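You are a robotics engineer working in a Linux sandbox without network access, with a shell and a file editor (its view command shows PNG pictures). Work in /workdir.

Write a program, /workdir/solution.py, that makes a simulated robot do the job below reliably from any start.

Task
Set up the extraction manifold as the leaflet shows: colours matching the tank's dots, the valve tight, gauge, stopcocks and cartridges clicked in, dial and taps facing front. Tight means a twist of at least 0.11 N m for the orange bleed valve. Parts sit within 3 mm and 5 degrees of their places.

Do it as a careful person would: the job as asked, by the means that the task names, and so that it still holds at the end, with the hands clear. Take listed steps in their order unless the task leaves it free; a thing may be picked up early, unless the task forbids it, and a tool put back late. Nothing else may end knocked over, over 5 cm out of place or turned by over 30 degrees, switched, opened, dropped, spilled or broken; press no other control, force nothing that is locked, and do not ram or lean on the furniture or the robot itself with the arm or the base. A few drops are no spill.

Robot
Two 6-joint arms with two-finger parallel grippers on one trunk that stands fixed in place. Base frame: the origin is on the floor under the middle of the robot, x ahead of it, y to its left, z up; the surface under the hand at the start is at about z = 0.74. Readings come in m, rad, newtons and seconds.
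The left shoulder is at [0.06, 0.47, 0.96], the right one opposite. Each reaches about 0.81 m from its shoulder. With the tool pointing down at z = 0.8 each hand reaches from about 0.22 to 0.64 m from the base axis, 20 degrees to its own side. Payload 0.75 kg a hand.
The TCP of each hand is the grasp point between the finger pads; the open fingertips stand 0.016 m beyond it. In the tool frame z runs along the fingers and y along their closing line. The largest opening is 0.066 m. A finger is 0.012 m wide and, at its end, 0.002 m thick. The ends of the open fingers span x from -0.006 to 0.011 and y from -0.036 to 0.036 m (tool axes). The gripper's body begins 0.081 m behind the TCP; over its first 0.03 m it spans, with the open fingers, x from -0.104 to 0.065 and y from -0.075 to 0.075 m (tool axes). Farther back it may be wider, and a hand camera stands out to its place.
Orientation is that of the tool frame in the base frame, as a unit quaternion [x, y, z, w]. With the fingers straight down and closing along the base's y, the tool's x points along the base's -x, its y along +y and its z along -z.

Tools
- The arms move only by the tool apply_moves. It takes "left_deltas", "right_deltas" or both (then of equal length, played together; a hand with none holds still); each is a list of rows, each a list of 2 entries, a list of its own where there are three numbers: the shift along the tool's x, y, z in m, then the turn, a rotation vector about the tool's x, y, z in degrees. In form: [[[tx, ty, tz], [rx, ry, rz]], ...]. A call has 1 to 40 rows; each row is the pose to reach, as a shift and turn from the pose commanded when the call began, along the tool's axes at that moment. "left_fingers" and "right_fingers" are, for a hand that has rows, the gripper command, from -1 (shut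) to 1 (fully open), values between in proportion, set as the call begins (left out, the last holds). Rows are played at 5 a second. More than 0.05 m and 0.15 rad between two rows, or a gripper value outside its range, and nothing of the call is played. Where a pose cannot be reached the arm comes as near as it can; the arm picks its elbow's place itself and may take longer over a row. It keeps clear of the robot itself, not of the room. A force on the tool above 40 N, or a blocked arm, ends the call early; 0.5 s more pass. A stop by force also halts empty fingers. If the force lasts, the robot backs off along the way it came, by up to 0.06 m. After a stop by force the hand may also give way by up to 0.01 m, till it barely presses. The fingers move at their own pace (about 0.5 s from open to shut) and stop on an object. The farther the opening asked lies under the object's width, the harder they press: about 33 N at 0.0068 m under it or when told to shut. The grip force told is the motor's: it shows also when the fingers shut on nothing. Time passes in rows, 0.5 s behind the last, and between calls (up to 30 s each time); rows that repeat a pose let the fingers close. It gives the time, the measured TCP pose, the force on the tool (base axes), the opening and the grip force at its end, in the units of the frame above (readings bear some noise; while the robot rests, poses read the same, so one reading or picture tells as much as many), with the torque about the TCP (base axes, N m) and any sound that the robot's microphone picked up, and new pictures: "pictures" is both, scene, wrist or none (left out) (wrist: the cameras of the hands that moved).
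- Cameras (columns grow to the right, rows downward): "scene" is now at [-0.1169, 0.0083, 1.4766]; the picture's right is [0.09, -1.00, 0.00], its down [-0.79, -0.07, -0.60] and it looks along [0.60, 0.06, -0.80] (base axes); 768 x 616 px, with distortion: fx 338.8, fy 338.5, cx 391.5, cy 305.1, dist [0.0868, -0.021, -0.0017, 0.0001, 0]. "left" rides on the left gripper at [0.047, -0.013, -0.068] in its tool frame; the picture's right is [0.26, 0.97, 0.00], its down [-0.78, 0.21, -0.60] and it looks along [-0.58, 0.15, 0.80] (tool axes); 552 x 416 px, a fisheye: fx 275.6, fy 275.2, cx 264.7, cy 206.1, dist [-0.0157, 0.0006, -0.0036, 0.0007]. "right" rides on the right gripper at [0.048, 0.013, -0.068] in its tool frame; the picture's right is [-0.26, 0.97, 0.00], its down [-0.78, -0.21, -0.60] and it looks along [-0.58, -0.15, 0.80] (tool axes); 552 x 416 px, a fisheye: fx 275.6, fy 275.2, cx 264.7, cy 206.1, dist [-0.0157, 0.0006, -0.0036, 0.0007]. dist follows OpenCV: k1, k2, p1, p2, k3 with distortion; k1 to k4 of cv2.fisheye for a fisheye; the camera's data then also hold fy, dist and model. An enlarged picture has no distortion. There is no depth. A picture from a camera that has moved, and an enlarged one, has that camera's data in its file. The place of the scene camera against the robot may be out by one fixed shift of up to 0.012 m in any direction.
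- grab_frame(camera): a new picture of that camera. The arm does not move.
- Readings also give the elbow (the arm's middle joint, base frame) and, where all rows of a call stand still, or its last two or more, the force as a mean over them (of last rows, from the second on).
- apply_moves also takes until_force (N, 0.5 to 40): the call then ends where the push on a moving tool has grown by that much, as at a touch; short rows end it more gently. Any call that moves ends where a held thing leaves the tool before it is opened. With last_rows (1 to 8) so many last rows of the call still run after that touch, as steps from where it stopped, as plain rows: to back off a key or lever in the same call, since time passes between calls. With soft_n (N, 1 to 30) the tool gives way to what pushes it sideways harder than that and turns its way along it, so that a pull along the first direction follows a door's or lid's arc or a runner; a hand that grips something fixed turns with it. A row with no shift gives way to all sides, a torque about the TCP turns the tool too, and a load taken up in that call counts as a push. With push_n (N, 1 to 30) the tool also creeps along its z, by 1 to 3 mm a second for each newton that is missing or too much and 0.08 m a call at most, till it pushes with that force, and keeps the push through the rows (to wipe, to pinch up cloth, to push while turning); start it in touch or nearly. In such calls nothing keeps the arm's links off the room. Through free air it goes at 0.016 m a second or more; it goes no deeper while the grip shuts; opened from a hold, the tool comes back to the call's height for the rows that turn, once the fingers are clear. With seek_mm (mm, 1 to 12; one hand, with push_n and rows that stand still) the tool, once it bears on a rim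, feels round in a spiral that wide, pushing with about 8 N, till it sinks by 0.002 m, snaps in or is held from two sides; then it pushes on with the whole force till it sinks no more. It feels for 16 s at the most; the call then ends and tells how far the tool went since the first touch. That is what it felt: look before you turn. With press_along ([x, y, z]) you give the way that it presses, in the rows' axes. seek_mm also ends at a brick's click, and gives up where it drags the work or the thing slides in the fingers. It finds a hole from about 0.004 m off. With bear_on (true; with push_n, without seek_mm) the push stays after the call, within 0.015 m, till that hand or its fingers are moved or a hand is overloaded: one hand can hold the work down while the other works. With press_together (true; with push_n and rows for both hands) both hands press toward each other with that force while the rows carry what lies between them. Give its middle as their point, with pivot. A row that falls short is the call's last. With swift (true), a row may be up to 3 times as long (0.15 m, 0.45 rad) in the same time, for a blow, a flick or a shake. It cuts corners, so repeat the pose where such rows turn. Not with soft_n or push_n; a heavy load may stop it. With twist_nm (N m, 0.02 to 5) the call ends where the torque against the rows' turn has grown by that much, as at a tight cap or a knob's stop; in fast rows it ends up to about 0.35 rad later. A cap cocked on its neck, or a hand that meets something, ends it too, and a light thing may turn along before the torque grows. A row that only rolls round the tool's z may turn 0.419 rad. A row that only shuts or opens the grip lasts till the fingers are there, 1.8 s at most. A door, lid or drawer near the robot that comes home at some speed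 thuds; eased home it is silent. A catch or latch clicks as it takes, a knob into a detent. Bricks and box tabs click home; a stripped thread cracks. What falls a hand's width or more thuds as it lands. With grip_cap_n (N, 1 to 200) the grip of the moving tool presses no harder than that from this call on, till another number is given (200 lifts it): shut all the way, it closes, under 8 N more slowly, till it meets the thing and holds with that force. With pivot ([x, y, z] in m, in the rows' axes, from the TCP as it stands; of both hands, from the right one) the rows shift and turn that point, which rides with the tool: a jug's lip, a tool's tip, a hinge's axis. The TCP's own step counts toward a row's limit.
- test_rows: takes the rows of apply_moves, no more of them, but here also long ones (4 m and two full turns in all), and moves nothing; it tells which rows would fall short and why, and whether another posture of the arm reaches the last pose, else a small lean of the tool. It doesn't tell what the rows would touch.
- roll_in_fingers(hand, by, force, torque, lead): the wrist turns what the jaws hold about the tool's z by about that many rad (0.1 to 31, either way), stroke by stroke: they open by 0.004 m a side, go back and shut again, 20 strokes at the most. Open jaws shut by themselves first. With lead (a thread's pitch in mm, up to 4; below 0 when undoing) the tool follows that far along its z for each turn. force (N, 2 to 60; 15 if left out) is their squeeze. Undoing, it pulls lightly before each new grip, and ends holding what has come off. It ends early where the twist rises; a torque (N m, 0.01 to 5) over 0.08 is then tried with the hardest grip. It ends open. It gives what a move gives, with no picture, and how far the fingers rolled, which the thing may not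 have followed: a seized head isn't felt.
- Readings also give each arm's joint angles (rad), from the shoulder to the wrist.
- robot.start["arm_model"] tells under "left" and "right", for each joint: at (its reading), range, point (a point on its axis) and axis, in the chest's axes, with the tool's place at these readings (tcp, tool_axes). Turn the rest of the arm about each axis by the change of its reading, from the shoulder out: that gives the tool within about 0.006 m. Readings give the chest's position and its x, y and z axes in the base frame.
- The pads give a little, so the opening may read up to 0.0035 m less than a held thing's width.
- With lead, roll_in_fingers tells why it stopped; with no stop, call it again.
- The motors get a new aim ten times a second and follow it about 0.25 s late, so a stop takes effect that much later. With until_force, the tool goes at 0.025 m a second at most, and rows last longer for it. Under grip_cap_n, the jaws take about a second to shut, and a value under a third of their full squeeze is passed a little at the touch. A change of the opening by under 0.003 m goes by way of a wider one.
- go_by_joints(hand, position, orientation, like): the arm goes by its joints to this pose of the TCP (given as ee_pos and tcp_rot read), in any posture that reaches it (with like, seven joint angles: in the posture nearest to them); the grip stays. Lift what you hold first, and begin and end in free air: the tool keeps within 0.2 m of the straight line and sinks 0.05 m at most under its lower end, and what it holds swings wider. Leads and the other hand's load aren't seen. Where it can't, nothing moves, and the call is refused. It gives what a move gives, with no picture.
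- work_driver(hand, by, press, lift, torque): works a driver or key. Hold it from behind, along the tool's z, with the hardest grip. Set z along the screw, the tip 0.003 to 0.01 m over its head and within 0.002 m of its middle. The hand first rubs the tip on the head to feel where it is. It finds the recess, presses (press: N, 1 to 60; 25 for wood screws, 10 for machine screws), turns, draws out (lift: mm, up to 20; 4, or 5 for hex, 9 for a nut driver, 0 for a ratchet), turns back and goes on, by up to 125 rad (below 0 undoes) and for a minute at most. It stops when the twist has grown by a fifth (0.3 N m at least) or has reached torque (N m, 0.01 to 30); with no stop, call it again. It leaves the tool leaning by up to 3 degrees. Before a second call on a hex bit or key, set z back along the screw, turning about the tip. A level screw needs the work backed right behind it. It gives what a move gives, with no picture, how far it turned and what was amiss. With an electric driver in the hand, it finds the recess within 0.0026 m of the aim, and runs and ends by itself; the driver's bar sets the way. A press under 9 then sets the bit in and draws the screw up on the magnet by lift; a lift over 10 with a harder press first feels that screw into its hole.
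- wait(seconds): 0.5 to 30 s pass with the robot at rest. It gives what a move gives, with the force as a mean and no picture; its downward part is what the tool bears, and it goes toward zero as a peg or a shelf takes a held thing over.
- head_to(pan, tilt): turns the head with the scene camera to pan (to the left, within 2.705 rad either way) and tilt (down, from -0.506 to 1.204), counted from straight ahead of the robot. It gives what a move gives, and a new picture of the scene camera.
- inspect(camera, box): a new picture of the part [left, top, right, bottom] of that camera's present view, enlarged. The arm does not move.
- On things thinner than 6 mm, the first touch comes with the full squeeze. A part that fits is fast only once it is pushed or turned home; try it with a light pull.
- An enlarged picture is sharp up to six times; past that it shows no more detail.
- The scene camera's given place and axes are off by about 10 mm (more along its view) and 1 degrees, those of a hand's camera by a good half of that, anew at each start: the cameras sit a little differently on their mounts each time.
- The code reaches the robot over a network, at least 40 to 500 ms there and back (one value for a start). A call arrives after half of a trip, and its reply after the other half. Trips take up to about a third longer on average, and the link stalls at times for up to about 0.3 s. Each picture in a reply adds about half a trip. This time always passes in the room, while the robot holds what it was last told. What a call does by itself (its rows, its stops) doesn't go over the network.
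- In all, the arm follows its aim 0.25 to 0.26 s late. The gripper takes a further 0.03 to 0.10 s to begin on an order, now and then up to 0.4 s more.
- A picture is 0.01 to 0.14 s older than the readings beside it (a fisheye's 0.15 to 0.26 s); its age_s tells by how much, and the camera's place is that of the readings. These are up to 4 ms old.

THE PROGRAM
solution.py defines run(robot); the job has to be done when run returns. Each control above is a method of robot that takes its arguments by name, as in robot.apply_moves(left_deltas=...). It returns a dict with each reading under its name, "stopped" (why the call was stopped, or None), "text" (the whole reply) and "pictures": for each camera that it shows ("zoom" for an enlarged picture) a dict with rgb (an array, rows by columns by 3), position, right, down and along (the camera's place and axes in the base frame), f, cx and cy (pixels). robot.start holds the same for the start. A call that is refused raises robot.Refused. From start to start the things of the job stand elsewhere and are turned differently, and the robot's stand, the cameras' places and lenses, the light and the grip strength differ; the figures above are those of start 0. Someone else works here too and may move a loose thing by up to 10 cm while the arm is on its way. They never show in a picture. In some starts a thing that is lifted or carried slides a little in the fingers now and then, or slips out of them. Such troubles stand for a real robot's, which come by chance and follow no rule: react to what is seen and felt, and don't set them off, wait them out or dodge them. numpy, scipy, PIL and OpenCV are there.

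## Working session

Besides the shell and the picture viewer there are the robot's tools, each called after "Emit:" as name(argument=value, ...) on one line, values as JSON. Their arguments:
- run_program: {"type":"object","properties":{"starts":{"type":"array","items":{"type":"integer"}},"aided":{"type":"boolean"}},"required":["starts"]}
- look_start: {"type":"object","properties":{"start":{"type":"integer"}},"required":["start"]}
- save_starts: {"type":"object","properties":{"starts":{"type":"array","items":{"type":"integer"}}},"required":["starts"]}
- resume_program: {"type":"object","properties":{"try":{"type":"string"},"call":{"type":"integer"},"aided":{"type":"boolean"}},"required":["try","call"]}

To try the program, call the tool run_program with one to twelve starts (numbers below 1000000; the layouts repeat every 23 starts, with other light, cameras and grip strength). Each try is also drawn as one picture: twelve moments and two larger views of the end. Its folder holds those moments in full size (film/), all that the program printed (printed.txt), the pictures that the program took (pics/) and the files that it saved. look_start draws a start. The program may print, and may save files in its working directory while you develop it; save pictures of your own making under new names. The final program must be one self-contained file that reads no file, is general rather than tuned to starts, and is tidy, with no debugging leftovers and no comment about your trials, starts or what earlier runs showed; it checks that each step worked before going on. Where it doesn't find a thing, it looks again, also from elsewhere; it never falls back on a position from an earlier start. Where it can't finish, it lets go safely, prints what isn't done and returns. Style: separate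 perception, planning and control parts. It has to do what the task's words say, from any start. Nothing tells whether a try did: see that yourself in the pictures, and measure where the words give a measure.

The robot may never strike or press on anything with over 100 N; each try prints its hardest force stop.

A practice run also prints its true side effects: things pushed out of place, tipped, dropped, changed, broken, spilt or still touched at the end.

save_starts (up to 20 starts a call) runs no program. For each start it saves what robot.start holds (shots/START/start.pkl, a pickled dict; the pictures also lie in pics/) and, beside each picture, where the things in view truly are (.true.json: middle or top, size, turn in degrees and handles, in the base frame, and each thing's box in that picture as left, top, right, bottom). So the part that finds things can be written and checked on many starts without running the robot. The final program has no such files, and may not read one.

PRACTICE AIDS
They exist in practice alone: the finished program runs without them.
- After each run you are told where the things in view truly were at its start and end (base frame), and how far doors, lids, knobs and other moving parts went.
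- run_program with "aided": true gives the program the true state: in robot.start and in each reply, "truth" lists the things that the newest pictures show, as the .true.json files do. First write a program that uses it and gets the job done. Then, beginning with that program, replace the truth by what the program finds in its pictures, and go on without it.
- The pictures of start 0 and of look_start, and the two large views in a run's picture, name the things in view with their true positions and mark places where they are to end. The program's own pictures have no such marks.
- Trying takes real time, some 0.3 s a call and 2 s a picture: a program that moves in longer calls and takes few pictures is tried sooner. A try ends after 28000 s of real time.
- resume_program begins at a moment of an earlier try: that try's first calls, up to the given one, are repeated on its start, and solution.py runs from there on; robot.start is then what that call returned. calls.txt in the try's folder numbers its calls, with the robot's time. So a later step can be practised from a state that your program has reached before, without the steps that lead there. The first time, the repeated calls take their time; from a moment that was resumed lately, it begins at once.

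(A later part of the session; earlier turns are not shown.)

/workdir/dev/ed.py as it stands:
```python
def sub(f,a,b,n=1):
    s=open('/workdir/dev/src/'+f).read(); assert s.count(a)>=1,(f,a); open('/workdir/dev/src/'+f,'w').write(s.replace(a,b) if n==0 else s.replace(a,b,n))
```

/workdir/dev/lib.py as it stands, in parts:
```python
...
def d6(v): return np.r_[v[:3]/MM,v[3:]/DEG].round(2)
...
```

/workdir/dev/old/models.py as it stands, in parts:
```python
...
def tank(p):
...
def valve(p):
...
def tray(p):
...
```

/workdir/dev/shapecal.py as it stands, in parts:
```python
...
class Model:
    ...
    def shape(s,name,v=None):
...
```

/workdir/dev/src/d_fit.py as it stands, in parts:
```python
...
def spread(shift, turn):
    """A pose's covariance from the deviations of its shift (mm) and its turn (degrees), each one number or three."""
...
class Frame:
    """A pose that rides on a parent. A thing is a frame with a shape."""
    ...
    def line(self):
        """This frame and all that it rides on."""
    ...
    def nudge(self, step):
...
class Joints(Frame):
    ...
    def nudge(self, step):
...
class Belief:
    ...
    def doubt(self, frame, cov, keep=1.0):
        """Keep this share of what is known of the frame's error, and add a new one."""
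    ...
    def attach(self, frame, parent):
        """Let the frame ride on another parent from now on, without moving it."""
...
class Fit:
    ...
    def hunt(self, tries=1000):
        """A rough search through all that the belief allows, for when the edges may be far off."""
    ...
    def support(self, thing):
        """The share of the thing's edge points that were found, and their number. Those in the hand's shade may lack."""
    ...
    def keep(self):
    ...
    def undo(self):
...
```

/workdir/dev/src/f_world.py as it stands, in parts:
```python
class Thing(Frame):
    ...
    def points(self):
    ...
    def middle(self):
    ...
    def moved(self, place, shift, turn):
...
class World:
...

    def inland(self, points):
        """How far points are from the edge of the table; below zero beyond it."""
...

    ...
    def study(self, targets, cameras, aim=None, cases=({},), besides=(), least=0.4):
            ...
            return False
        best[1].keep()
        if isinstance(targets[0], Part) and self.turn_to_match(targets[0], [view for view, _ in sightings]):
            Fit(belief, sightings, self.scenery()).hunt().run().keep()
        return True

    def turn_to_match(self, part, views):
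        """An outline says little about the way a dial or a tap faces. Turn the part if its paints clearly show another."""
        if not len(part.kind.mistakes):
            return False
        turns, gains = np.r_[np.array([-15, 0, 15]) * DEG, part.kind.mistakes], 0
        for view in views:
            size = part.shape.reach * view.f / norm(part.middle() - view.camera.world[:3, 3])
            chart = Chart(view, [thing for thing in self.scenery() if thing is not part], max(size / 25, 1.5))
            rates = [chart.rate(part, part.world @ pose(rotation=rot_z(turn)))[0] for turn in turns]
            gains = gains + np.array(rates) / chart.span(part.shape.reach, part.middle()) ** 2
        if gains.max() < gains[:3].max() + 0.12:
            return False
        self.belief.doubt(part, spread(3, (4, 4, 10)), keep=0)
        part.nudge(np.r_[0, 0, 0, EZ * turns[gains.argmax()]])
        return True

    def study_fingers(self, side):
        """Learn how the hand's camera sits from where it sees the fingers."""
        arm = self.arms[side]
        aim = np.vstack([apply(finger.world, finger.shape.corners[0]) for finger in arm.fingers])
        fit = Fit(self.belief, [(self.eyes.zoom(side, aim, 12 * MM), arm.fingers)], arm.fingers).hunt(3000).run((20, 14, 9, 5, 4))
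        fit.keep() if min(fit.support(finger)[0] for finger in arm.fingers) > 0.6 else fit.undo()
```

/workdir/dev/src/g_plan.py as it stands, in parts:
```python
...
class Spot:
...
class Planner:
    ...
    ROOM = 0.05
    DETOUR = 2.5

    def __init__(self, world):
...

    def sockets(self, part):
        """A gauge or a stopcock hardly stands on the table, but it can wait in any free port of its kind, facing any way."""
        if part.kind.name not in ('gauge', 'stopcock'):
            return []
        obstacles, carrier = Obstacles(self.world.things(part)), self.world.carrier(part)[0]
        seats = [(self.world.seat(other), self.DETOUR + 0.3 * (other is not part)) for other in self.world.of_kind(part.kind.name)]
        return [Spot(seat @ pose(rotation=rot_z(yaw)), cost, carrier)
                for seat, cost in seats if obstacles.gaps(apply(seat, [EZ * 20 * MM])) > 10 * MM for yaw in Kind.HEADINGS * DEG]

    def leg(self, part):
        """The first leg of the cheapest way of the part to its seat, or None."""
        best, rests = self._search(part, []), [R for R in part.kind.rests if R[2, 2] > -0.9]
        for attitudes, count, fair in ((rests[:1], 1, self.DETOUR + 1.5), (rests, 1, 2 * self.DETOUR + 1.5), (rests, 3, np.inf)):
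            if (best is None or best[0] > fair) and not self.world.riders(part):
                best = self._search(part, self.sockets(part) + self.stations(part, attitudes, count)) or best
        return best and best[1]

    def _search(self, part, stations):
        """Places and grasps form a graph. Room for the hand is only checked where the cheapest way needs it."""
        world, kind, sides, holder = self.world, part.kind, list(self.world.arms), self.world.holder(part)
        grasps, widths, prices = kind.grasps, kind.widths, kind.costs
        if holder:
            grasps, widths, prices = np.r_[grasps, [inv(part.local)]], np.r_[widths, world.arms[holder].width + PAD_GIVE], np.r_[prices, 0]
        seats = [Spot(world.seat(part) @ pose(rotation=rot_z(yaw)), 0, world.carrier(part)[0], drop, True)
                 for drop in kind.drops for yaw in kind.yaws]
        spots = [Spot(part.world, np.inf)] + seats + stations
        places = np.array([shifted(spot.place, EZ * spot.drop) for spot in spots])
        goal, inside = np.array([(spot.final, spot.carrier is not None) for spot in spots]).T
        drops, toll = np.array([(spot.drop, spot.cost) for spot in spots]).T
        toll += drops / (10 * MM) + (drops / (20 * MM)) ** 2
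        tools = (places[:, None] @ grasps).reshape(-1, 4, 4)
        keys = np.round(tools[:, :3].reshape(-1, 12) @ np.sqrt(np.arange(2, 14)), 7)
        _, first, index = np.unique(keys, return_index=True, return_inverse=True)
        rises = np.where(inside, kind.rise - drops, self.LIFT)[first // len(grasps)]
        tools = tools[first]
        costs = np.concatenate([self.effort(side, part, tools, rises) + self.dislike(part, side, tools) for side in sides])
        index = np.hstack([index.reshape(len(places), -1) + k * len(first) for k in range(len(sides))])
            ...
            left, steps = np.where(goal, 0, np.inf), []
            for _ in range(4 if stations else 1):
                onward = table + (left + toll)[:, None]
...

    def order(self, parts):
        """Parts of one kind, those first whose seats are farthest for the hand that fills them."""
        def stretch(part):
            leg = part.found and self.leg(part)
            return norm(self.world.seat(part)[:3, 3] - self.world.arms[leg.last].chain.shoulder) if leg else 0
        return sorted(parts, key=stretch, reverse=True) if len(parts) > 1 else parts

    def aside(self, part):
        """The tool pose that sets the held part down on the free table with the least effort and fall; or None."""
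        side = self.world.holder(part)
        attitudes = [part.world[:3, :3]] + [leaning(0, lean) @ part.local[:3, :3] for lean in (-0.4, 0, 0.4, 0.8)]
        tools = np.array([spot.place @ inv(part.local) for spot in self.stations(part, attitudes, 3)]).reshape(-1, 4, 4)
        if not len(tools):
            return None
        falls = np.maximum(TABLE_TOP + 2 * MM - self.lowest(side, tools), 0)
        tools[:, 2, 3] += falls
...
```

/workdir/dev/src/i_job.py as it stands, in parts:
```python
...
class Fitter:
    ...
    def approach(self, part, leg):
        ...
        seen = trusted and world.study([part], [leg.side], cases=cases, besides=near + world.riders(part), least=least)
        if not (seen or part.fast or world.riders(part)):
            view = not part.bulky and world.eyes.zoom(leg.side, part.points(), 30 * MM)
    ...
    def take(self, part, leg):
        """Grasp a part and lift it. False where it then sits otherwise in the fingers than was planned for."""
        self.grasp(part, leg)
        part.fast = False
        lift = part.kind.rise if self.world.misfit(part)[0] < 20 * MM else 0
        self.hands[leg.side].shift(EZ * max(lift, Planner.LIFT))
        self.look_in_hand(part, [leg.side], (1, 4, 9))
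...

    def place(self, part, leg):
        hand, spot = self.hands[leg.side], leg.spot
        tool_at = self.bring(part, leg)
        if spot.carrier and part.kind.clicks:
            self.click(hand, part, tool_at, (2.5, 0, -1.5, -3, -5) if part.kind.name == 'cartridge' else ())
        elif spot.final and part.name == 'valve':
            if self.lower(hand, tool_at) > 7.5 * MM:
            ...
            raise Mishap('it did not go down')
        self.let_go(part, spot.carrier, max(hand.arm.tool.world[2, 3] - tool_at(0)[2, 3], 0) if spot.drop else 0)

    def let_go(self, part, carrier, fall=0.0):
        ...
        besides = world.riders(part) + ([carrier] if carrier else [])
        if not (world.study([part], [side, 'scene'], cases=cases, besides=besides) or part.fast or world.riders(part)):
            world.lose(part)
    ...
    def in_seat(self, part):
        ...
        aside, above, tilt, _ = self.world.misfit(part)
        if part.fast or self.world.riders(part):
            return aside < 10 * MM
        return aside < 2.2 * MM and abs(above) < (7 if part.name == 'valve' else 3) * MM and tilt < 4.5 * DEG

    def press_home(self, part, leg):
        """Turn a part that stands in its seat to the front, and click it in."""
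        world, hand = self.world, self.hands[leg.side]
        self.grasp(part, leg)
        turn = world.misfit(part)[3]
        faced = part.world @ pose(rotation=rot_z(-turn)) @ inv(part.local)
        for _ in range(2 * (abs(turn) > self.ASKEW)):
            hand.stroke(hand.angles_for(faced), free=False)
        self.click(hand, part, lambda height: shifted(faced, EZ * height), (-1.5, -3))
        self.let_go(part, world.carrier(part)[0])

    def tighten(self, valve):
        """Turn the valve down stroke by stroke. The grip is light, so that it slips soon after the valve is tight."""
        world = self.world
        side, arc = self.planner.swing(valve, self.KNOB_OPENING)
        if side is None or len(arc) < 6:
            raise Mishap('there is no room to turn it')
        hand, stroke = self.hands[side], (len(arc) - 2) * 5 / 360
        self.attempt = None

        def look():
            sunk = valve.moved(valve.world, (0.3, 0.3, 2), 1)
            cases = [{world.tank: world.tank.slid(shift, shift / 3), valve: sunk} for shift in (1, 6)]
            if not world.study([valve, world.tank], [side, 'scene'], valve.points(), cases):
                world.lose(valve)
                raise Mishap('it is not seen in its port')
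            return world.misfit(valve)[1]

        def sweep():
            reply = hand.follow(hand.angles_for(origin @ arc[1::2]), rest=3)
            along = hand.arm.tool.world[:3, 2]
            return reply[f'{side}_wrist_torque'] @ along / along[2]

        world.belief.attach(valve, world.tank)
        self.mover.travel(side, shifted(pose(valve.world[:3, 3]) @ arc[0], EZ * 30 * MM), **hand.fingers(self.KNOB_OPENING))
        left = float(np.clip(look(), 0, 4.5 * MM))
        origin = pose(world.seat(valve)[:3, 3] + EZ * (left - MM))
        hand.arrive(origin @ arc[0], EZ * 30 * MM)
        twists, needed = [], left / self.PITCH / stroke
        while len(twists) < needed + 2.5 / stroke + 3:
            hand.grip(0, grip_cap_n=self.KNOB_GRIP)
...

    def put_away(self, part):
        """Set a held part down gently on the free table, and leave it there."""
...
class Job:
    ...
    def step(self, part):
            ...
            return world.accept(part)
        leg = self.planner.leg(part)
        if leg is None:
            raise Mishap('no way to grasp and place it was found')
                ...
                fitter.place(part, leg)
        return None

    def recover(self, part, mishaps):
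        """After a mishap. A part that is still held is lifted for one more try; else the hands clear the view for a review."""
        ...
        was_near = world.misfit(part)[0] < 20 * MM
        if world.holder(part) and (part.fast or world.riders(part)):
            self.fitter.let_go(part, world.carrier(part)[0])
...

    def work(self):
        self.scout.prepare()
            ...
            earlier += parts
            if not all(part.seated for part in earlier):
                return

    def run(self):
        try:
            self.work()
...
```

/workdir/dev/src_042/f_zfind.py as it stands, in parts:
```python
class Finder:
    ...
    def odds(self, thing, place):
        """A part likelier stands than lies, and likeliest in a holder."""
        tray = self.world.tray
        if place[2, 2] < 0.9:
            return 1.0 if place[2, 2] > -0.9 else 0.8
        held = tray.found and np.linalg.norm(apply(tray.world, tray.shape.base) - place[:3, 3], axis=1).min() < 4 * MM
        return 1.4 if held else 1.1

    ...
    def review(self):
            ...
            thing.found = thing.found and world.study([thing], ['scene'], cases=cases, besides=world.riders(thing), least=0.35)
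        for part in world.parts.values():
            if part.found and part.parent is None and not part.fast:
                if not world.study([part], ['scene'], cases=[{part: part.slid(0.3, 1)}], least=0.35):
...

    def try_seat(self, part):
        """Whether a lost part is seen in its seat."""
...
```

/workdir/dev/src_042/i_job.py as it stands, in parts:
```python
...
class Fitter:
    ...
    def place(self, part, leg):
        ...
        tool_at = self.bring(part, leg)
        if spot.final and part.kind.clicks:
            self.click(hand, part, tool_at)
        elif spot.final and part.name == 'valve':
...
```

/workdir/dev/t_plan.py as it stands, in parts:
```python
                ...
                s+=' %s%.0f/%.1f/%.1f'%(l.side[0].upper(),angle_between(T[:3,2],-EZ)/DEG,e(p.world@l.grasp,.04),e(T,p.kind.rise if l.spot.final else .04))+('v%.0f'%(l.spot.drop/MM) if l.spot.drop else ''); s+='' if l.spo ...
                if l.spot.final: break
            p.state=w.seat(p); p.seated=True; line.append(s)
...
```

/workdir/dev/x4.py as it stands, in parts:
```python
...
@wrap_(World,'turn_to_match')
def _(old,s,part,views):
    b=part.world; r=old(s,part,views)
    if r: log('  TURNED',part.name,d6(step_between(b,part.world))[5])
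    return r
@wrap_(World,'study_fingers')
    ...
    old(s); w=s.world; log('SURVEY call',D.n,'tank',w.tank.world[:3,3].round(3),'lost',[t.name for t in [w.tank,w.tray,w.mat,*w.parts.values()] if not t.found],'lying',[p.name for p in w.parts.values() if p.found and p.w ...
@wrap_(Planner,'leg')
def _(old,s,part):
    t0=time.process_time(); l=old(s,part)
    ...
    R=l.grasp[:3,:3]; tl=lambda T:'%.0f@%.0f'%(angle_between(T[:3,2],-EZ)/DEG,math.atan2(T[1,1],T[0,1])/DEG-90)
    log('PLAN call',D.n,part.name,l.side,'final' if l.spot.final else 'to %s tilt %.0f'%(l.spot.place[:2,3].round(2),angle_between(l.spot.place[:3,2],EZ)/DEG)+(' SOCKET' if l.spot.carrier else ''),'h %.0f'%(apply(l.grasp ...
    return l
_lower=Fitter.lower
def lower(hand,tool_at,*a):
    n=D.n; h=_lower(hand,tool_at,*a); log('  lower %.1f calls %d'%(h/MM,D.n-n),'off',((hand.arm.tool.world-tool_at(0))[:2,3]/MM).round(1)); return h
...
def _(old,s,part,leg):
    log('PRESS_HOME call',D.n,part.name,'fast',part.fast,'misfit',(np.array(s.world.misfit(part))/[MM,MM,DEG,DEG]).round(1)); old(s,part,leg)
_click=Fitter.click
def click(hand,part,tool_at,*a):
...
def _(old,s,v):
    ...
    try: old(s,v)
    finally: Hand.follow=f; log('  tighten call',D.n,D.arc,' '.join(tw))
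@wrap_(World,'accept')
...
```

```bash
cd /workdir; cat > dev/lm <<'EOF'
#!/bin/bash
# mishaps with context: lm RUN [before]
/workdir/dev/lg $1 | grep -v "SURVEY\| pin .* False\|fingers left\|fingers right" | sed 's/ real [0-9]*//; s/ gap 7.0//; s/call //; s/ | .* < .*//; s/ alt .*//' | grep -B${2:-3} --no-group-separator "^==\|MISHAP\|TRUTH\|TURNED\|FAIL\|tighten\|Error" | cut -c1-${3:-150}
EOF
chmod +x dev/lm; for s in 51 54; do dev/lg 043_start$s | grep "^PLAN.*\(yellow\|red\) stopcock\|MISHAP\|TRUTH\|TURNED\|tighten\|click calls [2-9]\|went.*\]'\]$" | sed 's/ real [0-9]*//; s/ gap 7.0//; s/call //; s/ | .* < .*//' | cut -c1-140 | awk '/cartridge/{exit} {print}' | head -32; done; grep -h tighten runs/043_start{46,55}/log.txt; grep -h "did not\|SEATED.*rack\|SEATED.*valve\|SEATED.*gauge" runs/043_start{51,54}/log.txt | grep SEATED | cut -c1-130
```

```text
 139  ['went: [-0.002, 0.0006, -0.0006]']
 tighten 305 ('left', 7, 30.7846440925433) -7 -2 -5 -4 -0 -3 0 -4 6 4 12 4 14 21 8 10 11 9 12 12 7 8 20 30 16
PLAN 697 red stopcock right final h 25 lean 50 pick 49@45 put 50@48 0.1s
 TRUTH 705 yellow stopcock moved [0.457, -0.47, 0.765] -> [0.465, -0.487, 0.755] tilt 0 90
PLAN 708 red stopcock right final h 24 lean 51 pick 49@46 put 51@40 held 0.0s
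PLAN 733 yellow stopcock right final h 25 lean 50 pick 50@90 put 50@33 0.1s
PLAN 737 yellow stopcock right to [0.59 -0.11] tilt 0 SOCKET h 30 lean 60 pick 30@-66 put 60@-12 5.7s
 762  ['went: [0.0029, 0.0019, -0.0022]']
 763  ['went: [-0.0046, 0.0, 0.0002]']
 click calls 2 off [-0.5 1.9 -2.7]
MISHAP 763 yellow stopcock it did not click
PLAN 767 yellow stopcock right to [0.59 -0.07] tilt 0 SOCKET h 32 lean 61 pick 62@-14 put 61@-16 held 3.2s
MISHAP 774 yellow stopcock there is no room for the hand as it holds the part
PLAN 787 yellow stopcock right to [0.59 -0.11] tilt 0 SOCKET h 31 lean 61 pick 9@-0 put 61@-17 held 3.8s
 801  ['went: [0.0013, 0.0004, -0.0002]']
 802  ['went: [-0.0034, -0.0019, 0.0]']
 click calls 2 off [-1.9 -2. -1. ]
MISHAP 802 yellow stopcock it did not click
PLAN 807 yellow stopcock right to [0.59 -0.07] tilt 0 SOCKET h 30 lean 61 pick 9@-0 put 61@-17 held 4.0s
PLAN 817 yellow stopcock right to [0.58 -0.07] tilt 0 SOCKET h 30 lean 61 pick 9@-0 put 61@-18 held 3.8s
 831  ['went: [0.0011, 0.0012, -0.0004]']
 832  ['went: [-0.0017, -0.0016, 0.0002]']
 click calls 2 off [0.3 -1.3 -0.5]
MISHAP 832 yellow stopcock it did not click
PLAN 837 yellow stopcock right to [0.59 -0.11] tilt 0 SOCKET h 30 lean 62 pick 9@-0 put 62@-20 held 3.3s
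PLAN 847 yellow stopcock right to [0.59 -0.11] tilt 0 SOCKET h 30 lean 62 pick 9@-0 put 62@-20 held 3.8s
 865  ['went: [0.0012, 0.0009, -0.0003]']
 866  ['went: [-0.0009, -0.0013, -0.0001]']
 click calls 2 off [0.7 -1. -0.9]
MISHAP 866 yellow stopcock it did not click
PLAN 871 yellow stopcock right to [0.58 0.02] tilt 0 SOCKET h 30 lean 63 pick 9@-0 put 64@10 held 3.6s
PLAN 881 yellow stopcock right to [0.58 0.02] tilt 0 SOCKET h 30 lean 63 pick 9@0 put 64@10 held 3.3s
 tighten 248 ('left', 10, 30.58712118593221) 2 -4 -18 -11 6 -3 -9 -5 -16 -7 -1 3 4 11 17 31 31
PLAN 615 yellow stopcock right final h 25 lean 40 pick 39@-248 put 40@46 0.1s
PLAN 647 red stopcock right to [0.4 0. ] tilt 90 h 28 lean 90 pick 1@-27 put 3@-165 10.4s
PLAN 658 red stopcock right to [0.53 -0.12] tilt 0 SOCKET h 28 lean 91 pick 1@-27 put 92@0 held 3.9s
 673  ['went: [0.0026, 0.0006, -0.0011]']
 click calls 2 off [4.5 0.8 -2.1]
MISHAP 673 red stopcock it did not click
PLAN 677 red stopcock right to [0.53 -0.08] tilt 0 SOCKET h 27 lean 90 pick 95@-2 put 91@-1 held 3.6s
 692  ['went: [-0.0045, -0.0027, -0.0006]']
 click calls 2 off [-2.8 -5.1 -1.8]
MISHAP 692 red stopcock it did not click
PLAN 707 red stopcock right to [0.53 -0.12] tilt 0 SOCKET h 27 lean 93 pick 9@-0 put 93@74 held 4.2s
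 725  ['went: [0.0015, 0.0021, -0.0008]']
 726  ['went: [0.0017, 0.0035, -0.0003]']
 click calls 2 off [4.4 5.8 -2.2]
MISHAP 726 red stopcock it did not click
PLAN 731 red stopcock right to [0.53 -0.12] tilt 0 SOCKET h 27 lean 91 pick 9@0 put 91@71 held 4.2s
PLAN 743 red stopcock right to [0.53 -0.12] tilt 0 SOCKET h 27 lean 91 pick 9@0 put 91@71 held 4.8s
MISHAP 750 red stopcock there is no room for the hand as it holds the part
PLAN 753 red stopcock right to [0.38 -0.02] tilt 90 h 26 lean 102 pick 9@0 put 12@-269 held 5.5s
PLAN 763 red stopcock right to [0.38 -0.02] tilt 90 h 26 lean 102 pick 8@-0 put 12@-269 held 4.7s
PLAN 782 red stopcock left final h 28 lean 75 pick 16@-263 put 75@-104 0.3s
 click calls 6 off [0.1 0.4 -0.2]
 click calls 6 off [0.2 -0.1 0.1]
PLAN 967 yellow stopcock right final h 17 lean 60 pick 61@1 put 60@1 1.9s
 click calls 2 off [0.4 0.4 -0. ]
 click calls 4 off [-1. -0.5 -1.6]
 click calls 8 off [-0.2 -0.5 -2.1]
  tighten call 246 ('left', 12, 20.28322121775454) -1 -1 -2 6 5 5 8 1 1 3 1 2 17 15 17 20 21
  tighten call 273 ('left', 9, 20.34753982781164) -11 -1 -4 -5 -4 0 -4 -2 -6 -4 -4 -6 -7 -8 -4 0 21 45 43
SEATED call 305 t 573 real 734 valve misfit 0.1 -0.5 0.6 0.0 [0.573, 0.122, 0.796] -57.0 0
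SEATED call 363 t 653 real 819 gauge misfit 1.8 -0.9 1.1 -1.5 [0.586, -0.194, 0.811] -89.0 0
SEATED call 458 t 779 real 960 rack misfit 0.3 -0.1 0.5 0.2 [0.58, -0.036, 0.798] 92.0 0
SEATED call 248 t 428 real 573 valve misfit 0.3 -0.7 0.2 0.0 [0.529, 0.119, 0.796] 1.0 0
SEATED call 297 t 485 real 652 gauge misfit 0.4 -0.8 0.6 -0.1 [0.535, -0.197, 0.811] -89.0 0
SEATED call 382 t 582 real 754 rack misfit 2.0 0.2 0.2 -0.0 [0.534, -0.041, 0.798] 91.0 0
```

```bash
cd /workdir; python dev/mont.py /tmp/m.png 4 330 runs/043_start55/v103_*.jpg runs/043_start55/v106_*.jpg runs/043_start48/v013_*.jpg runs/043_start48/v054_*.jpg
```

```text
(no output)
```

View /tmp/m.png

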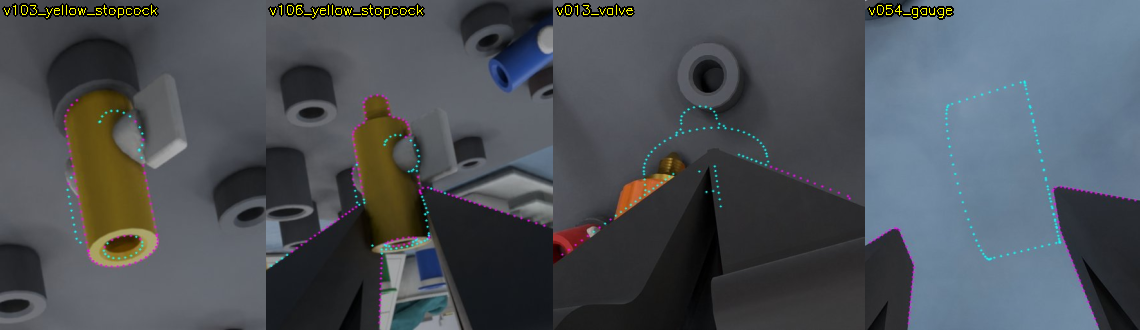

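```bash
cd /workdir; grep -l "crack" runs/*/log.txt runs/*/printed.txt 2>/dev/null | head; for s in 46 51 54; do echo $s $(grep -c "PRESS_HOME" runs/043_start$s/log.txt); done; grep -h -A3 PRESS_HOME runs/043_start{46,51,54}/log.txt | grep "click calls" | sed 's/  */ /g' | tr '\n' ';'
```

```text
46 2
51 4
54 3
 click calls 0 off [-0. 0.1 -0. ]; click calls 0 off [ 0. -0. 0.]; click calls 0 off [0. 0. 0.]; click calls 0 off [-0. 0.2 -0. ]; click calls 0 off [ 0. 0.1 -0. ]; click calls 0 off [0. 0. 0.]; click calls 2 off [ 0.4 0.4 -0. ]; click calls 0 off [-0. -0. -0.]; click calls 0 off [-0. -0.2 -0. ];
```

```bash
cd /workdir
cat > /tmp/e.py <<'EOF'
from ed import sub
J='i_job.py'; G='g_plan.py'; W='f_world.py'; F='f_zfind.py'
def between(f,a,b,new):
    p='/workdir/dev/src/'+f; s=open(p).read(); i=s.index(a); j=s.index(b,i); open(p,'w').write(s[:i]+new+s[j:])
between(W,"        best[1].keep()\n","    def study_fingers(",'''        best[1].keep()
        if isinstance(targets[0], Part) and len(targets[0].kind.mistakes):
            self.turn_to_match(targets[0], best[1])
        return True

    def turn_to_match(self, part, fit):
        """An outline says little about the way a dial or a tap faces. Turn the part if its paints and edges show another."""
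        turns, gains = np.r_[np.array([-15, 0, 15]) * DEG, part.kind.mistakes], 0
        for view, _ in fit.sightings:
            size = part.shape.reach * view.f / norm(part.middle() - view.camera.world[:3, 3])
            chart = Chart(view, [thing for thing in self.scenery() if thing is not part], max(size / 25, 1.5))
            rates = [chart.rate(part, part.world @ pose(rotation=rot_z(turn)))[0] for turn in turns]
            gains = gains + np.array(rates) / chart.span(part.shape.reach, part.middle()) ** 2
        if gains.max() < gains[:3].max() + 0.12:
            return
        state, known = part.state, self.belief.cov.copy()
        self.belief.doubt(part, spread(3, (4, 4, 10)), keep=0)
        part.nudge(np.r_[0, 0, 0, EZ * turns[gains.argmax()]])
        turned = Fit(self.belief, fit.sightings, self.scenery()).hunt().run()
        if turned.support(part)[0] > fit.support(part)[0] - 0.02:
            turned.keep()
        else:
            turned.undo()
            part.state, self.belief.cov = state, known

''')
sub(W,'''    def inland(self''','''    def stuck(self, part):
        """Whether a part must stay in its seat: it is fast there, or a cartridge is fast on it."""
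        return part.fast or (part.kind.clicks and bool(self.riders(part)))

    def in_holder(self, place):
        return self.tray.found and np.linalg.norm(apply(self.tray.world, self.tray.shape.base) - place[:3, 3], axis=1).min() < 4 * MM

    def inland(self''')
sub(F,'''        tray = self.world.tray
''','')
sub(F,'''        held = tray.found and np.linalg.norm(apply(tray.world, tray.shape.base) - place[:3, 3], axis=1).min() < 4 * MM
        return 1.4 if held else 1.1''','''        return 1.4 if self.world.in_holder(place) else 1.1''')
sub(F,'''        for part in world.parts.values():
            if part.found and part.parent is None''','''        self.check_lid()
        for part in world.parts.values():
            if part.found and part.parent is None''')
sub(F,'''    def try_seat(self''','''    def check_lid(self):
        """See whether the lid, once seated, is still in the tank."""
        world, lid = self.world, self.world.parts['lid', None]
        cases = [{world.tank: world.tank.slid(3, 1), lid: lid.moved(lid.world, (shift, shift, 2), 1)} for shift in (3, 15)]
        if lid.seated and world.study([lid, world.tank], ['scene'], cases=cases, besides=world.riders(lid)):
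            if world.misfit(lid)[0] < 6 * MM:
                world.accept(lid)
            else:
                lid.seated = False

    def try_seat(self''')
# planner
between(G,"    def sockets(","        grasps, widths, prices = kind.grasps",'''    def sockets(self, part):
        """A stopcock hardly stands on the table, but it can wait loosely in the free port of another colour."""
        if part.kind.name != 'stopcock':
            return []
        obstacles, carrier = Obstacles(self.world.things(part)), self.world.carrier(part)[0]
        ports = [self.world.seat(other) for other in self.world.of_kind('stopcock') if other is not part]
        return [Spot(port @ pose(rotation=rot_z(yaw)), self.DETOUR, carrier)
                for port in ports if obstacles.gaps(apply(port, [EZ * 20 * MM])) > 10 * MM for yaw in Kind.HEADINGS * DEG]

    def leg(self, part):
        """The first leg of the cheapest way of the part to its seat, or None. At a cost, a dial or a tap may get there askew."""
        kind, seat, carrier = part.kind, self.world.seat(part), self.world.carrier(part)[0]
        seats = [Spot(seat @ pose(rotation=rot_z(yaw)), 0, carrier, drop, True) for drop in kind.drops for yaw in kind.yaws]
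        askew = [Spot(seat @ pose(rotation=rot_z(yaw)), self.ASKEW + abs(wrap(yaw)), carrier, 0, True)
                 for yaw in Kind.HEADINGS[1:] * DEG if len(kind.mistakes)]
        best, rests = self._search(part, seats), [R for R in kind.rests if R[2, 2] > -0.9]
        for attitudes, count, fair in ((rests[:1], 1, self.DETOUR + 1.5), (rests, 1, 2 * self.DETOUR + 1.5), (rests, 3, np.inf)):
            if best is None or best[0] > fair:
                best = self._search(part, seats + askew + self.sockets(part) + self.stations(part, attitudes, count)) or best
        return best and best[1]

    def twist(self, part):
        """A leg that turns a part in its seat toward the front, as far as goes well with one grasp; or None."""
        world, found = self.world, []
        turn = -world.misfit(part)[3]
        for bite in np.unique(np.minimum(np.array([15, 30, 45, 65]) * DEG, abs(turn))):
            place = part.world @ pose(rotation=rot_z(np.sign(turn) * bite))
            cost, leg = self._search(part, [Spot(place, 0, world.carrier(part)[0], 0, True)]) or (0, None)
            if leg and np.ptp(world.arms[leg.side].angles_for(np.array([part.world, place]) @ leg.grasp), axis=0).max() < 1.4:
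                found.append((cost - 4 * bite, leg))
        return min(found, key=lambda each: each[0], default=(0, None))[1]

    def _search(self, part, spots):
        """Spots and grasps form a graph. Room for the hand is only checked where the cheapest way needs it."""
        world, kind, sides, holder = self.world, part.kind, list(self.world.arms), self.world.holder(part)
''')
between(G,"        seats = [Spot(world.seat(part) @ pose(rotation=rot_z(yaw)), 0, world.carrier","        places = np.array","        legs, spots = 1 if all(spot.final for spot in spots) else 4, [Spot(part.world, np.inf)] + spots\n")
sub(G,"range(4 if stations else 1)","range(legs)")
sub(G,"    DETOUR = 2.5\n","    DETOUR, ASKEW = 2.5, 5.0\n")
between(G,"    def order(","    def aside(",'''    def order(self, parts):
        """Parts of one kind, those first whose seats are farthest for the hand that fills them.

        Yet sooner come the stopcocks that may need a free port on their way, and those that a jolt would topple.
        """
        def urgency(part):
            leg = part.found and self.leg(part)
            if not leg:
                return 0
            stretch = norm(self.world.seat(part)[:3, 3] - self.world.arms[leg.last].chain.shoulder)
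            loose = part.world[2, 2] > 0.9 and not self.world.in_holder(part.world)
            return stretch + (part.kind.name == 'stopcock') * ((leg.spot.cost > 0) + 2 * loose)
        return sorted(parts, key=urgency, reverse=True) if len(parts) > 1 else parts

''')
# fitter
sub(J,"        if not (seen or part.fast or world.riders(part)):","        if not (seen or world.stuck(part)):")
sub(J,'''False where it then sits otherwise in the fingers than was planned for."""
        self.grasp(part, leg)
        part.fast = False
''','''False where it then sits otherwise in the fingers than was planned for."""
        self.grasp(part, leg)
        if part.fast:
            raise Mishap('it has clicked in where it stood')
''')
between(J,"        elif spot.final and part.name == 'valve':","        self.let_go(part, spot.carrier",'''        elif spot.carrier and part.kind.name in ('valve', 'stopcock'):
            self.enter(hand, part, tool_at)
        elif self.lower(hand, tool_at, spot.drop) > (min(4 * MM, 0.4 * (part.kind.depth - spot.drop)) if spot.carrier else 10 * MM):
            raise Mishap('it did not go down')
''')
sub(J,"        if spot.carrier and part.kind.clicks:\n","        if spot.final and part.kind.clicks:\n")
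sub(J,'''    def place(self, part, leg):''','''    def enter(self, hand, part, tool_at):
        """Put a stem into a port that does not click. If it bears on the rim, feel for the hole."""
        inside = part.kind.depth - 3.5 * MM
        if self.lower(hand, tool_at) > inside:
            hand.arrive(tool_at(part.kind.depth + self.HOVER), EZ * 10 * MM)
            hand.press(8, seek_mm=2.5)
        if hand.arm.tool.world[2, 3] - tool_at(0)[2, 3] > inside:
            raise Mishap('it did not go down')

    def place(self, part, leg):''')
sub(J,"besides=besides) or part.fast or world.riders(part)):","besides=besides) or world.stuck(part)):")
sub(J,"        if part.fast or self.world.riders(part):\n","        if self.world.stuck(part):\n")
between(J,"    def press_home(","    def put_away(",'''    def press_home(self, part, leg):
        """Turn a part that stands in its seat as the leg says, and click it in."""
        hand = self.hands[leg.side]
        self.grasp(part, leg)
        turn = step_between(part.world, leg.spot.place)[5]
        turns = np.linspace(0, turn, math.ceil(abs(turn) / (8 * DEG)) + 1)
        tools = np.array([part.world @ pose(rotation=rot_z(some)) @ inv(part.local) for some in turns])
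        if abs(turn) > self.ASKEW:
            hand.follow(hand.angles_for(tools[1:]))
            hand.stroke(hand.angles_for(tools[-1]), free=False)
        faced = hand.arm.tool.world
        self.click(hand, part, lambda height: shifted(faced, EZ * height), (-1.5, -3))
        self.let_go(part, leg.spot.carrier)

    def tighten(self, valve):
        """Turn the valve down stroke by stroke. The grip is light, so that it slips soon after the valve is tight.

        The strokes drag the tank a little. So there is a look after every few, and the next ones draw it back.
        """
        world, twists, self.attempt = self.world, [], None
        side, arc = self.planner.swing(valve, self.KNOB_OPENING)
        if side is None or len(arc) < 6:
            raise Mishap('there is no room to turn it')
        hand, sink = self.hands[side], (len(arc) - 2) * 5 / 360 * self.PITCH

        def look():
            sunk = valve.moved(valve.world, (0.3, 0.3, 2), 1)
            cases = [{world.tank: world.tank.slid(shift, shift / 3), valve: sunk} for shift in (1, 6)]
            if not world.study([valve, world.tank], [side, 'scene'], valve.points(), cases):
                world.lose(valve)
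                raise Mishap('it is not seen in its port')
            return world.misfit(valve)[1]

        def sweep(origin, pull):
            hand.grip(0, grip_cap_n=self.KNOB_GRIP)
            if abs(hand.arm.width + PAD_GIVE - valve.kind.widths[0]) > 3 * MM:
                raise Mishap('the fingers did not shut on it')
            tools = origin @ arc[1::2]
            tools[:, :3, 3] += np.linspace(0, pull, len(tools))
            reply = hand.follow(hand.angles_for(tools), rest=3)
            along = hand.arm.tool.world[:3, 2]
            twists.append(reply[f'{side}_wrist_torque'] @ along / along[2])
            hand.grip(self.KNOB_OPENING, grip_cap_n=200)

        def done():
            last, beyond = np.array(twists[-3:]) - self.TIGHT, (len(twists) - 3) * sink - start
            slips = len(twists) > max(start / sink - 1, 2) and last.min() > 0.03 and last.mean() > 0.08
            return slips or beyond > 2.5 * self.PITCH

        world.belief.attach(valve, world.tank)
        self.mover.travel(side, shifted(pose(valve.world[:3, 3]) @ arc[0], EZ * 30 * MM), **hand.fingers(self.KNOB_OPENING))
        start = left = float(np.clip(look(), 0, 4.5 * MM))
        home = Frame(inv(world.camera.world) @ world.seat(valve), world.camera)
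        while not done():
            pull = np.clip((home.world - world.seat(valve))[:3, 3] * [1, 1, 0] / 5, -MM, MM)
            for k in range(4):
                origin = pose(world.seat(valve)[:3, 3] + EZ * (max(start - len(twists) * sink, 0) - MM))
                if k == 0:
                    hand.arrive(origin @ arc[0], EZ * 30 * MM)
                else:
                    hand.follow(hand.angles_for(origin @ arc[-3:1:-2]))
                    hand.stroke(hand.angles_for(origin @ arc[0]))
                sweep(origin, pull)
                if done():
                    break
            hand.shift(EZ * 30 * MM)
            left = look()
        valve.fast = left < 1.5 * MM and np.median(twists[-3:]) > self.TIGHT
        if not valve.fast:
            raise Mishap('it did not get tight')

''')
between(J,"        leg = self.planner.leg(part)\n        if leg is None:","        return None\n\n    def recover",'''        settled = not held and part.kind.clicks and fitter.in_seat(part)
        leg = self.planner.twist(part) if settled else self.planner.leg(part)
        if leg is None:
            raise Mishap('no way to grasp and place it was found')
        if held:
            fitter.place(part, leg)
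        elif fitter.approach(part, leg):
            if settled:
                fitter.press_home(part, leg)
            elif fitter.take(part, leg):
                fitter.place(part, leg)
''')
sub(J,"        if world.holder(part) and (part.fast or world.riders(part)):","        if world.holder(part) and world.stuck(part):")
sub(J,'''            if not all(part.seated for part in earlier):
                return
''','''            if not all(part.seated for part in earlier):
                return
        self.mover.park(*SIDES)
        self.scout.finder.check_lid()
''')
EOF
PYTHONPATH=dev python /tmp/e.py
python - <<'EOF'
s=open('/workdir/dev/x4.py').read()
s=s.replace("""def _(old,s,part,views):
    b=part.world; r=old(s,part,views)
    if r: log('  TURNED',part.name,d6(step_between(b,part.world))[5])
    return r""","""def _(old,s,part,fit):
    b=part.world; n=len(D.fits); old(s,part,fit)
    if len(D.fits)>n: log('  TURNED',part.name,d6(step_between(b,part.world))[5],'%.2f -> %.2f'%(fit.support(part)[0],D.fits[-1].support(part)[0]))""")
s=s.replace("@wrap_(Planner,'leg')\ndef _(old,s,part):","def plan_log(old,s,part):")
s=s.replace("_lower=Fitter.lower\n","wrap_(Planner,'leg')(plan_log); wrap_(Planner,'twist')(plan_log)\n_lower=Fitter.lower\n")
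s=s.replace("'final' if l.spot.final else","'final'+(' ASKEW' if l.spot.cost else '') if l.spot.final else")
s=s.replace("""round(1)); old(s,part,leg)""","""round(1)); old(s,part,leg)
    log('  home',err(part))""")
s=s.replace("D.arc,' '.join(tw))","D.arc,' '.join(tw),(true_of(v) or {}).get('centre'))")
open('/workdir/dev/x4.py','w').write(s)
EOF
grep -n "riders" dev/src/*.py | cut -c1-170; tail -8 dev/t_plan.py | cut -c1-330; cat dev/tp
```

```text
dev/src/f_world.py:86:    def riders(self, thing):
dev/src/f_world.py:91:        return part.fast or (part.kind.clicks and bool(self.riders(part)))
dev/src/f_zfind.py:149:            thing.found = thing.found and world.study([thing], ['scene'], cases=cases, besides=world.riders(thing), least=0.35)
dev/src/f_zfind.py:161:        if lid.seated and world.study([lid, world.tank], ['scene'], cases=cases, besides=world.riders(lid)):
dev/src/i_job.py:134:        seen = trusted and world.study([part], [leg.side], cases=cases, besides=near + world.riders(part), least=least)
dev/src/i_job.py:270:        besides = world.riders(part) + ([carrier] if carrier else [])
    for p in w.of_kind('cartridge'): p.parent=w.carrier(p)[0]; p.state=w.carrier(p)[1]
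    for p in w.of_kind('stopcock'):
        l=pl.leg(p)
        if l is None: line.append('NONE'); continue
        T=p.world@l.grasp; R=l.grasp[:3,:3]
        line.append('%s h%.0f %.0f@%.0f g%.1f c%.1f'%(l.side[0].upper(),apply(l.grasp,FINGERTIP-EZ*Kind.DEPTH)[2]/MM,math.atan2(-R[2,0],-R[2,2])/DEG,math.atan2(T[1,1],T[0,1])/DEG-90,(l.taking.opening-l.width)/2/MM,l.taking.cost))
    print('   repair',' |'.join(line))
    print('   %.0fs'%(time.process_time()-t0))
#!/bin/bash
cd /workdir; export OPENBLAS_NUM_THREADS=1
python dev/t_plan.py $1 > /tmp/a.txt 2>&1 & python dev/t_plan.py $2 > /tmp/b.txt 2>&1; wait; cat /tmp/a.txt /tmp/b.txt | tr -d '\n' | sed 's/layout/\nlayout/g; s/   / ; /g'
```

```bash
cd /workdir; cat > /tmp/e.py <<'EOF'
from ed import sub
J='i_job.py'
p='/workdir/dev/src/'+J; s=open(p).read(); i=s.index("    def work(self):"); j=s.index("    def run(self):")
s=s[:i]+'''    def complete(self, parts):
        for part in parts:
            if not part.seated and part.failures < 2:
                self.install(part)

    def work(self):
        self.scout.prepare()
        earlier = []
        for name in self.ORDER:
            parts = self.planner.order(self.world.of_kind(name))
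            for part in parts + parts:
                self.complete([part, *earlier])
            earlier += parts
            if not all(part.seated for part in earlier):
                return
        self.mover.park(*SIDES)
        self.scout.finder.check_lid()
        self.complete(earlier)

'''+s[j:]
open(p,'w').write(s)
s=open('/workdir/dev/t_plan.py').read()
s=s.replace("        l=pl.leg(p)\n        if l is None: line.append('NONE')","        l=pl.twist(p)\n        if l is None: line.append('NONE')")
s=s.replace("                if l.spot.final: break","                if l.spot.final: s+='ASKEW%.0f'%(step_between(w.seat(p),l.spot.place)[5]/DEG) if l.spot.cost else ''; break")
open('/workdir/dev/t_plan.py','w').write(s)
EOF
PYTHONPATH=dev python /tmp/e.py; cat >> dev/ed.py <<'EOF'
def between(f,a,b,new):
    p='/workdir/dev/src/'+f; s=open(p).read(); i=s.index(a); j=s.index(b,i); open(p,'w').write(s[:i]+new+s[j:])
EOF
cat > solution.py <<'EOF'
import sys; sys.path.insert(0,'/workdir/dev')
from x4 import *
ASK={'gauge':40,'red stopcock':-25,'yellow stopcock':70,'green stopcock':10,'blue stopcock':-50}
@wrap_(Planner,'leg')
def _(old,s,part):
    if D.part is not part or part.name not in ASK: return old(s,part)
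    y=part.kind.yaws; part.kind.yaws=np.array([ASK[part.name]*DEG])
    try: return old(s,part)
    finally: part.kind.yaws=y
@wrap_(Fitter,'look_in_hand')
def _(old,s,part,cameras,slips,carrier=None,mouth=None):
    if carrier and part.kind.name=='cartridge' and not getattr(part,'light',0):
        part.light=1; s.hands[cameras[0]].grip(0,grip_cap_n=5); say('  light',cameras[0])
    old(s,part,cameras,slips,carrier,mouth)
def run(robot):
    Job.ORDER=('valve','gauge','lid','stopcock','cartridge'); D.most=6; D.limit=2100
    D.views=True; go(robot)
EOF
export OPENBLAS_NUM_THREADS=1; ORDER="gauge lid stopcock" python dev/t_plan.py 3 2>&1 | cut -c1-250 && (ORDER="gauge lid stopcock" nohup python dev/t_plan.py 0 1 2 4 5 6 7 8 9 10 11 > /tmp/plan.txt 2>&1 &)
```

```text
layout 3 [ 0.479 -0.092]
   gauge  R10/2.0/1.5
   lid  L50/2.0/1.1
   stopc r R20/2.4/0.9 |y R20/2.4/1.1 |g R10/2.3/1.2 |b R10/2.4/1.4
   repair L h17 75@1 g7.0 c0.0 |R h17 75@-14 g7.0 c0.0 |R h17 75@-14 g7.0 c0.0 |R h17 75@-14 g7.0 c0.0
   14s
```

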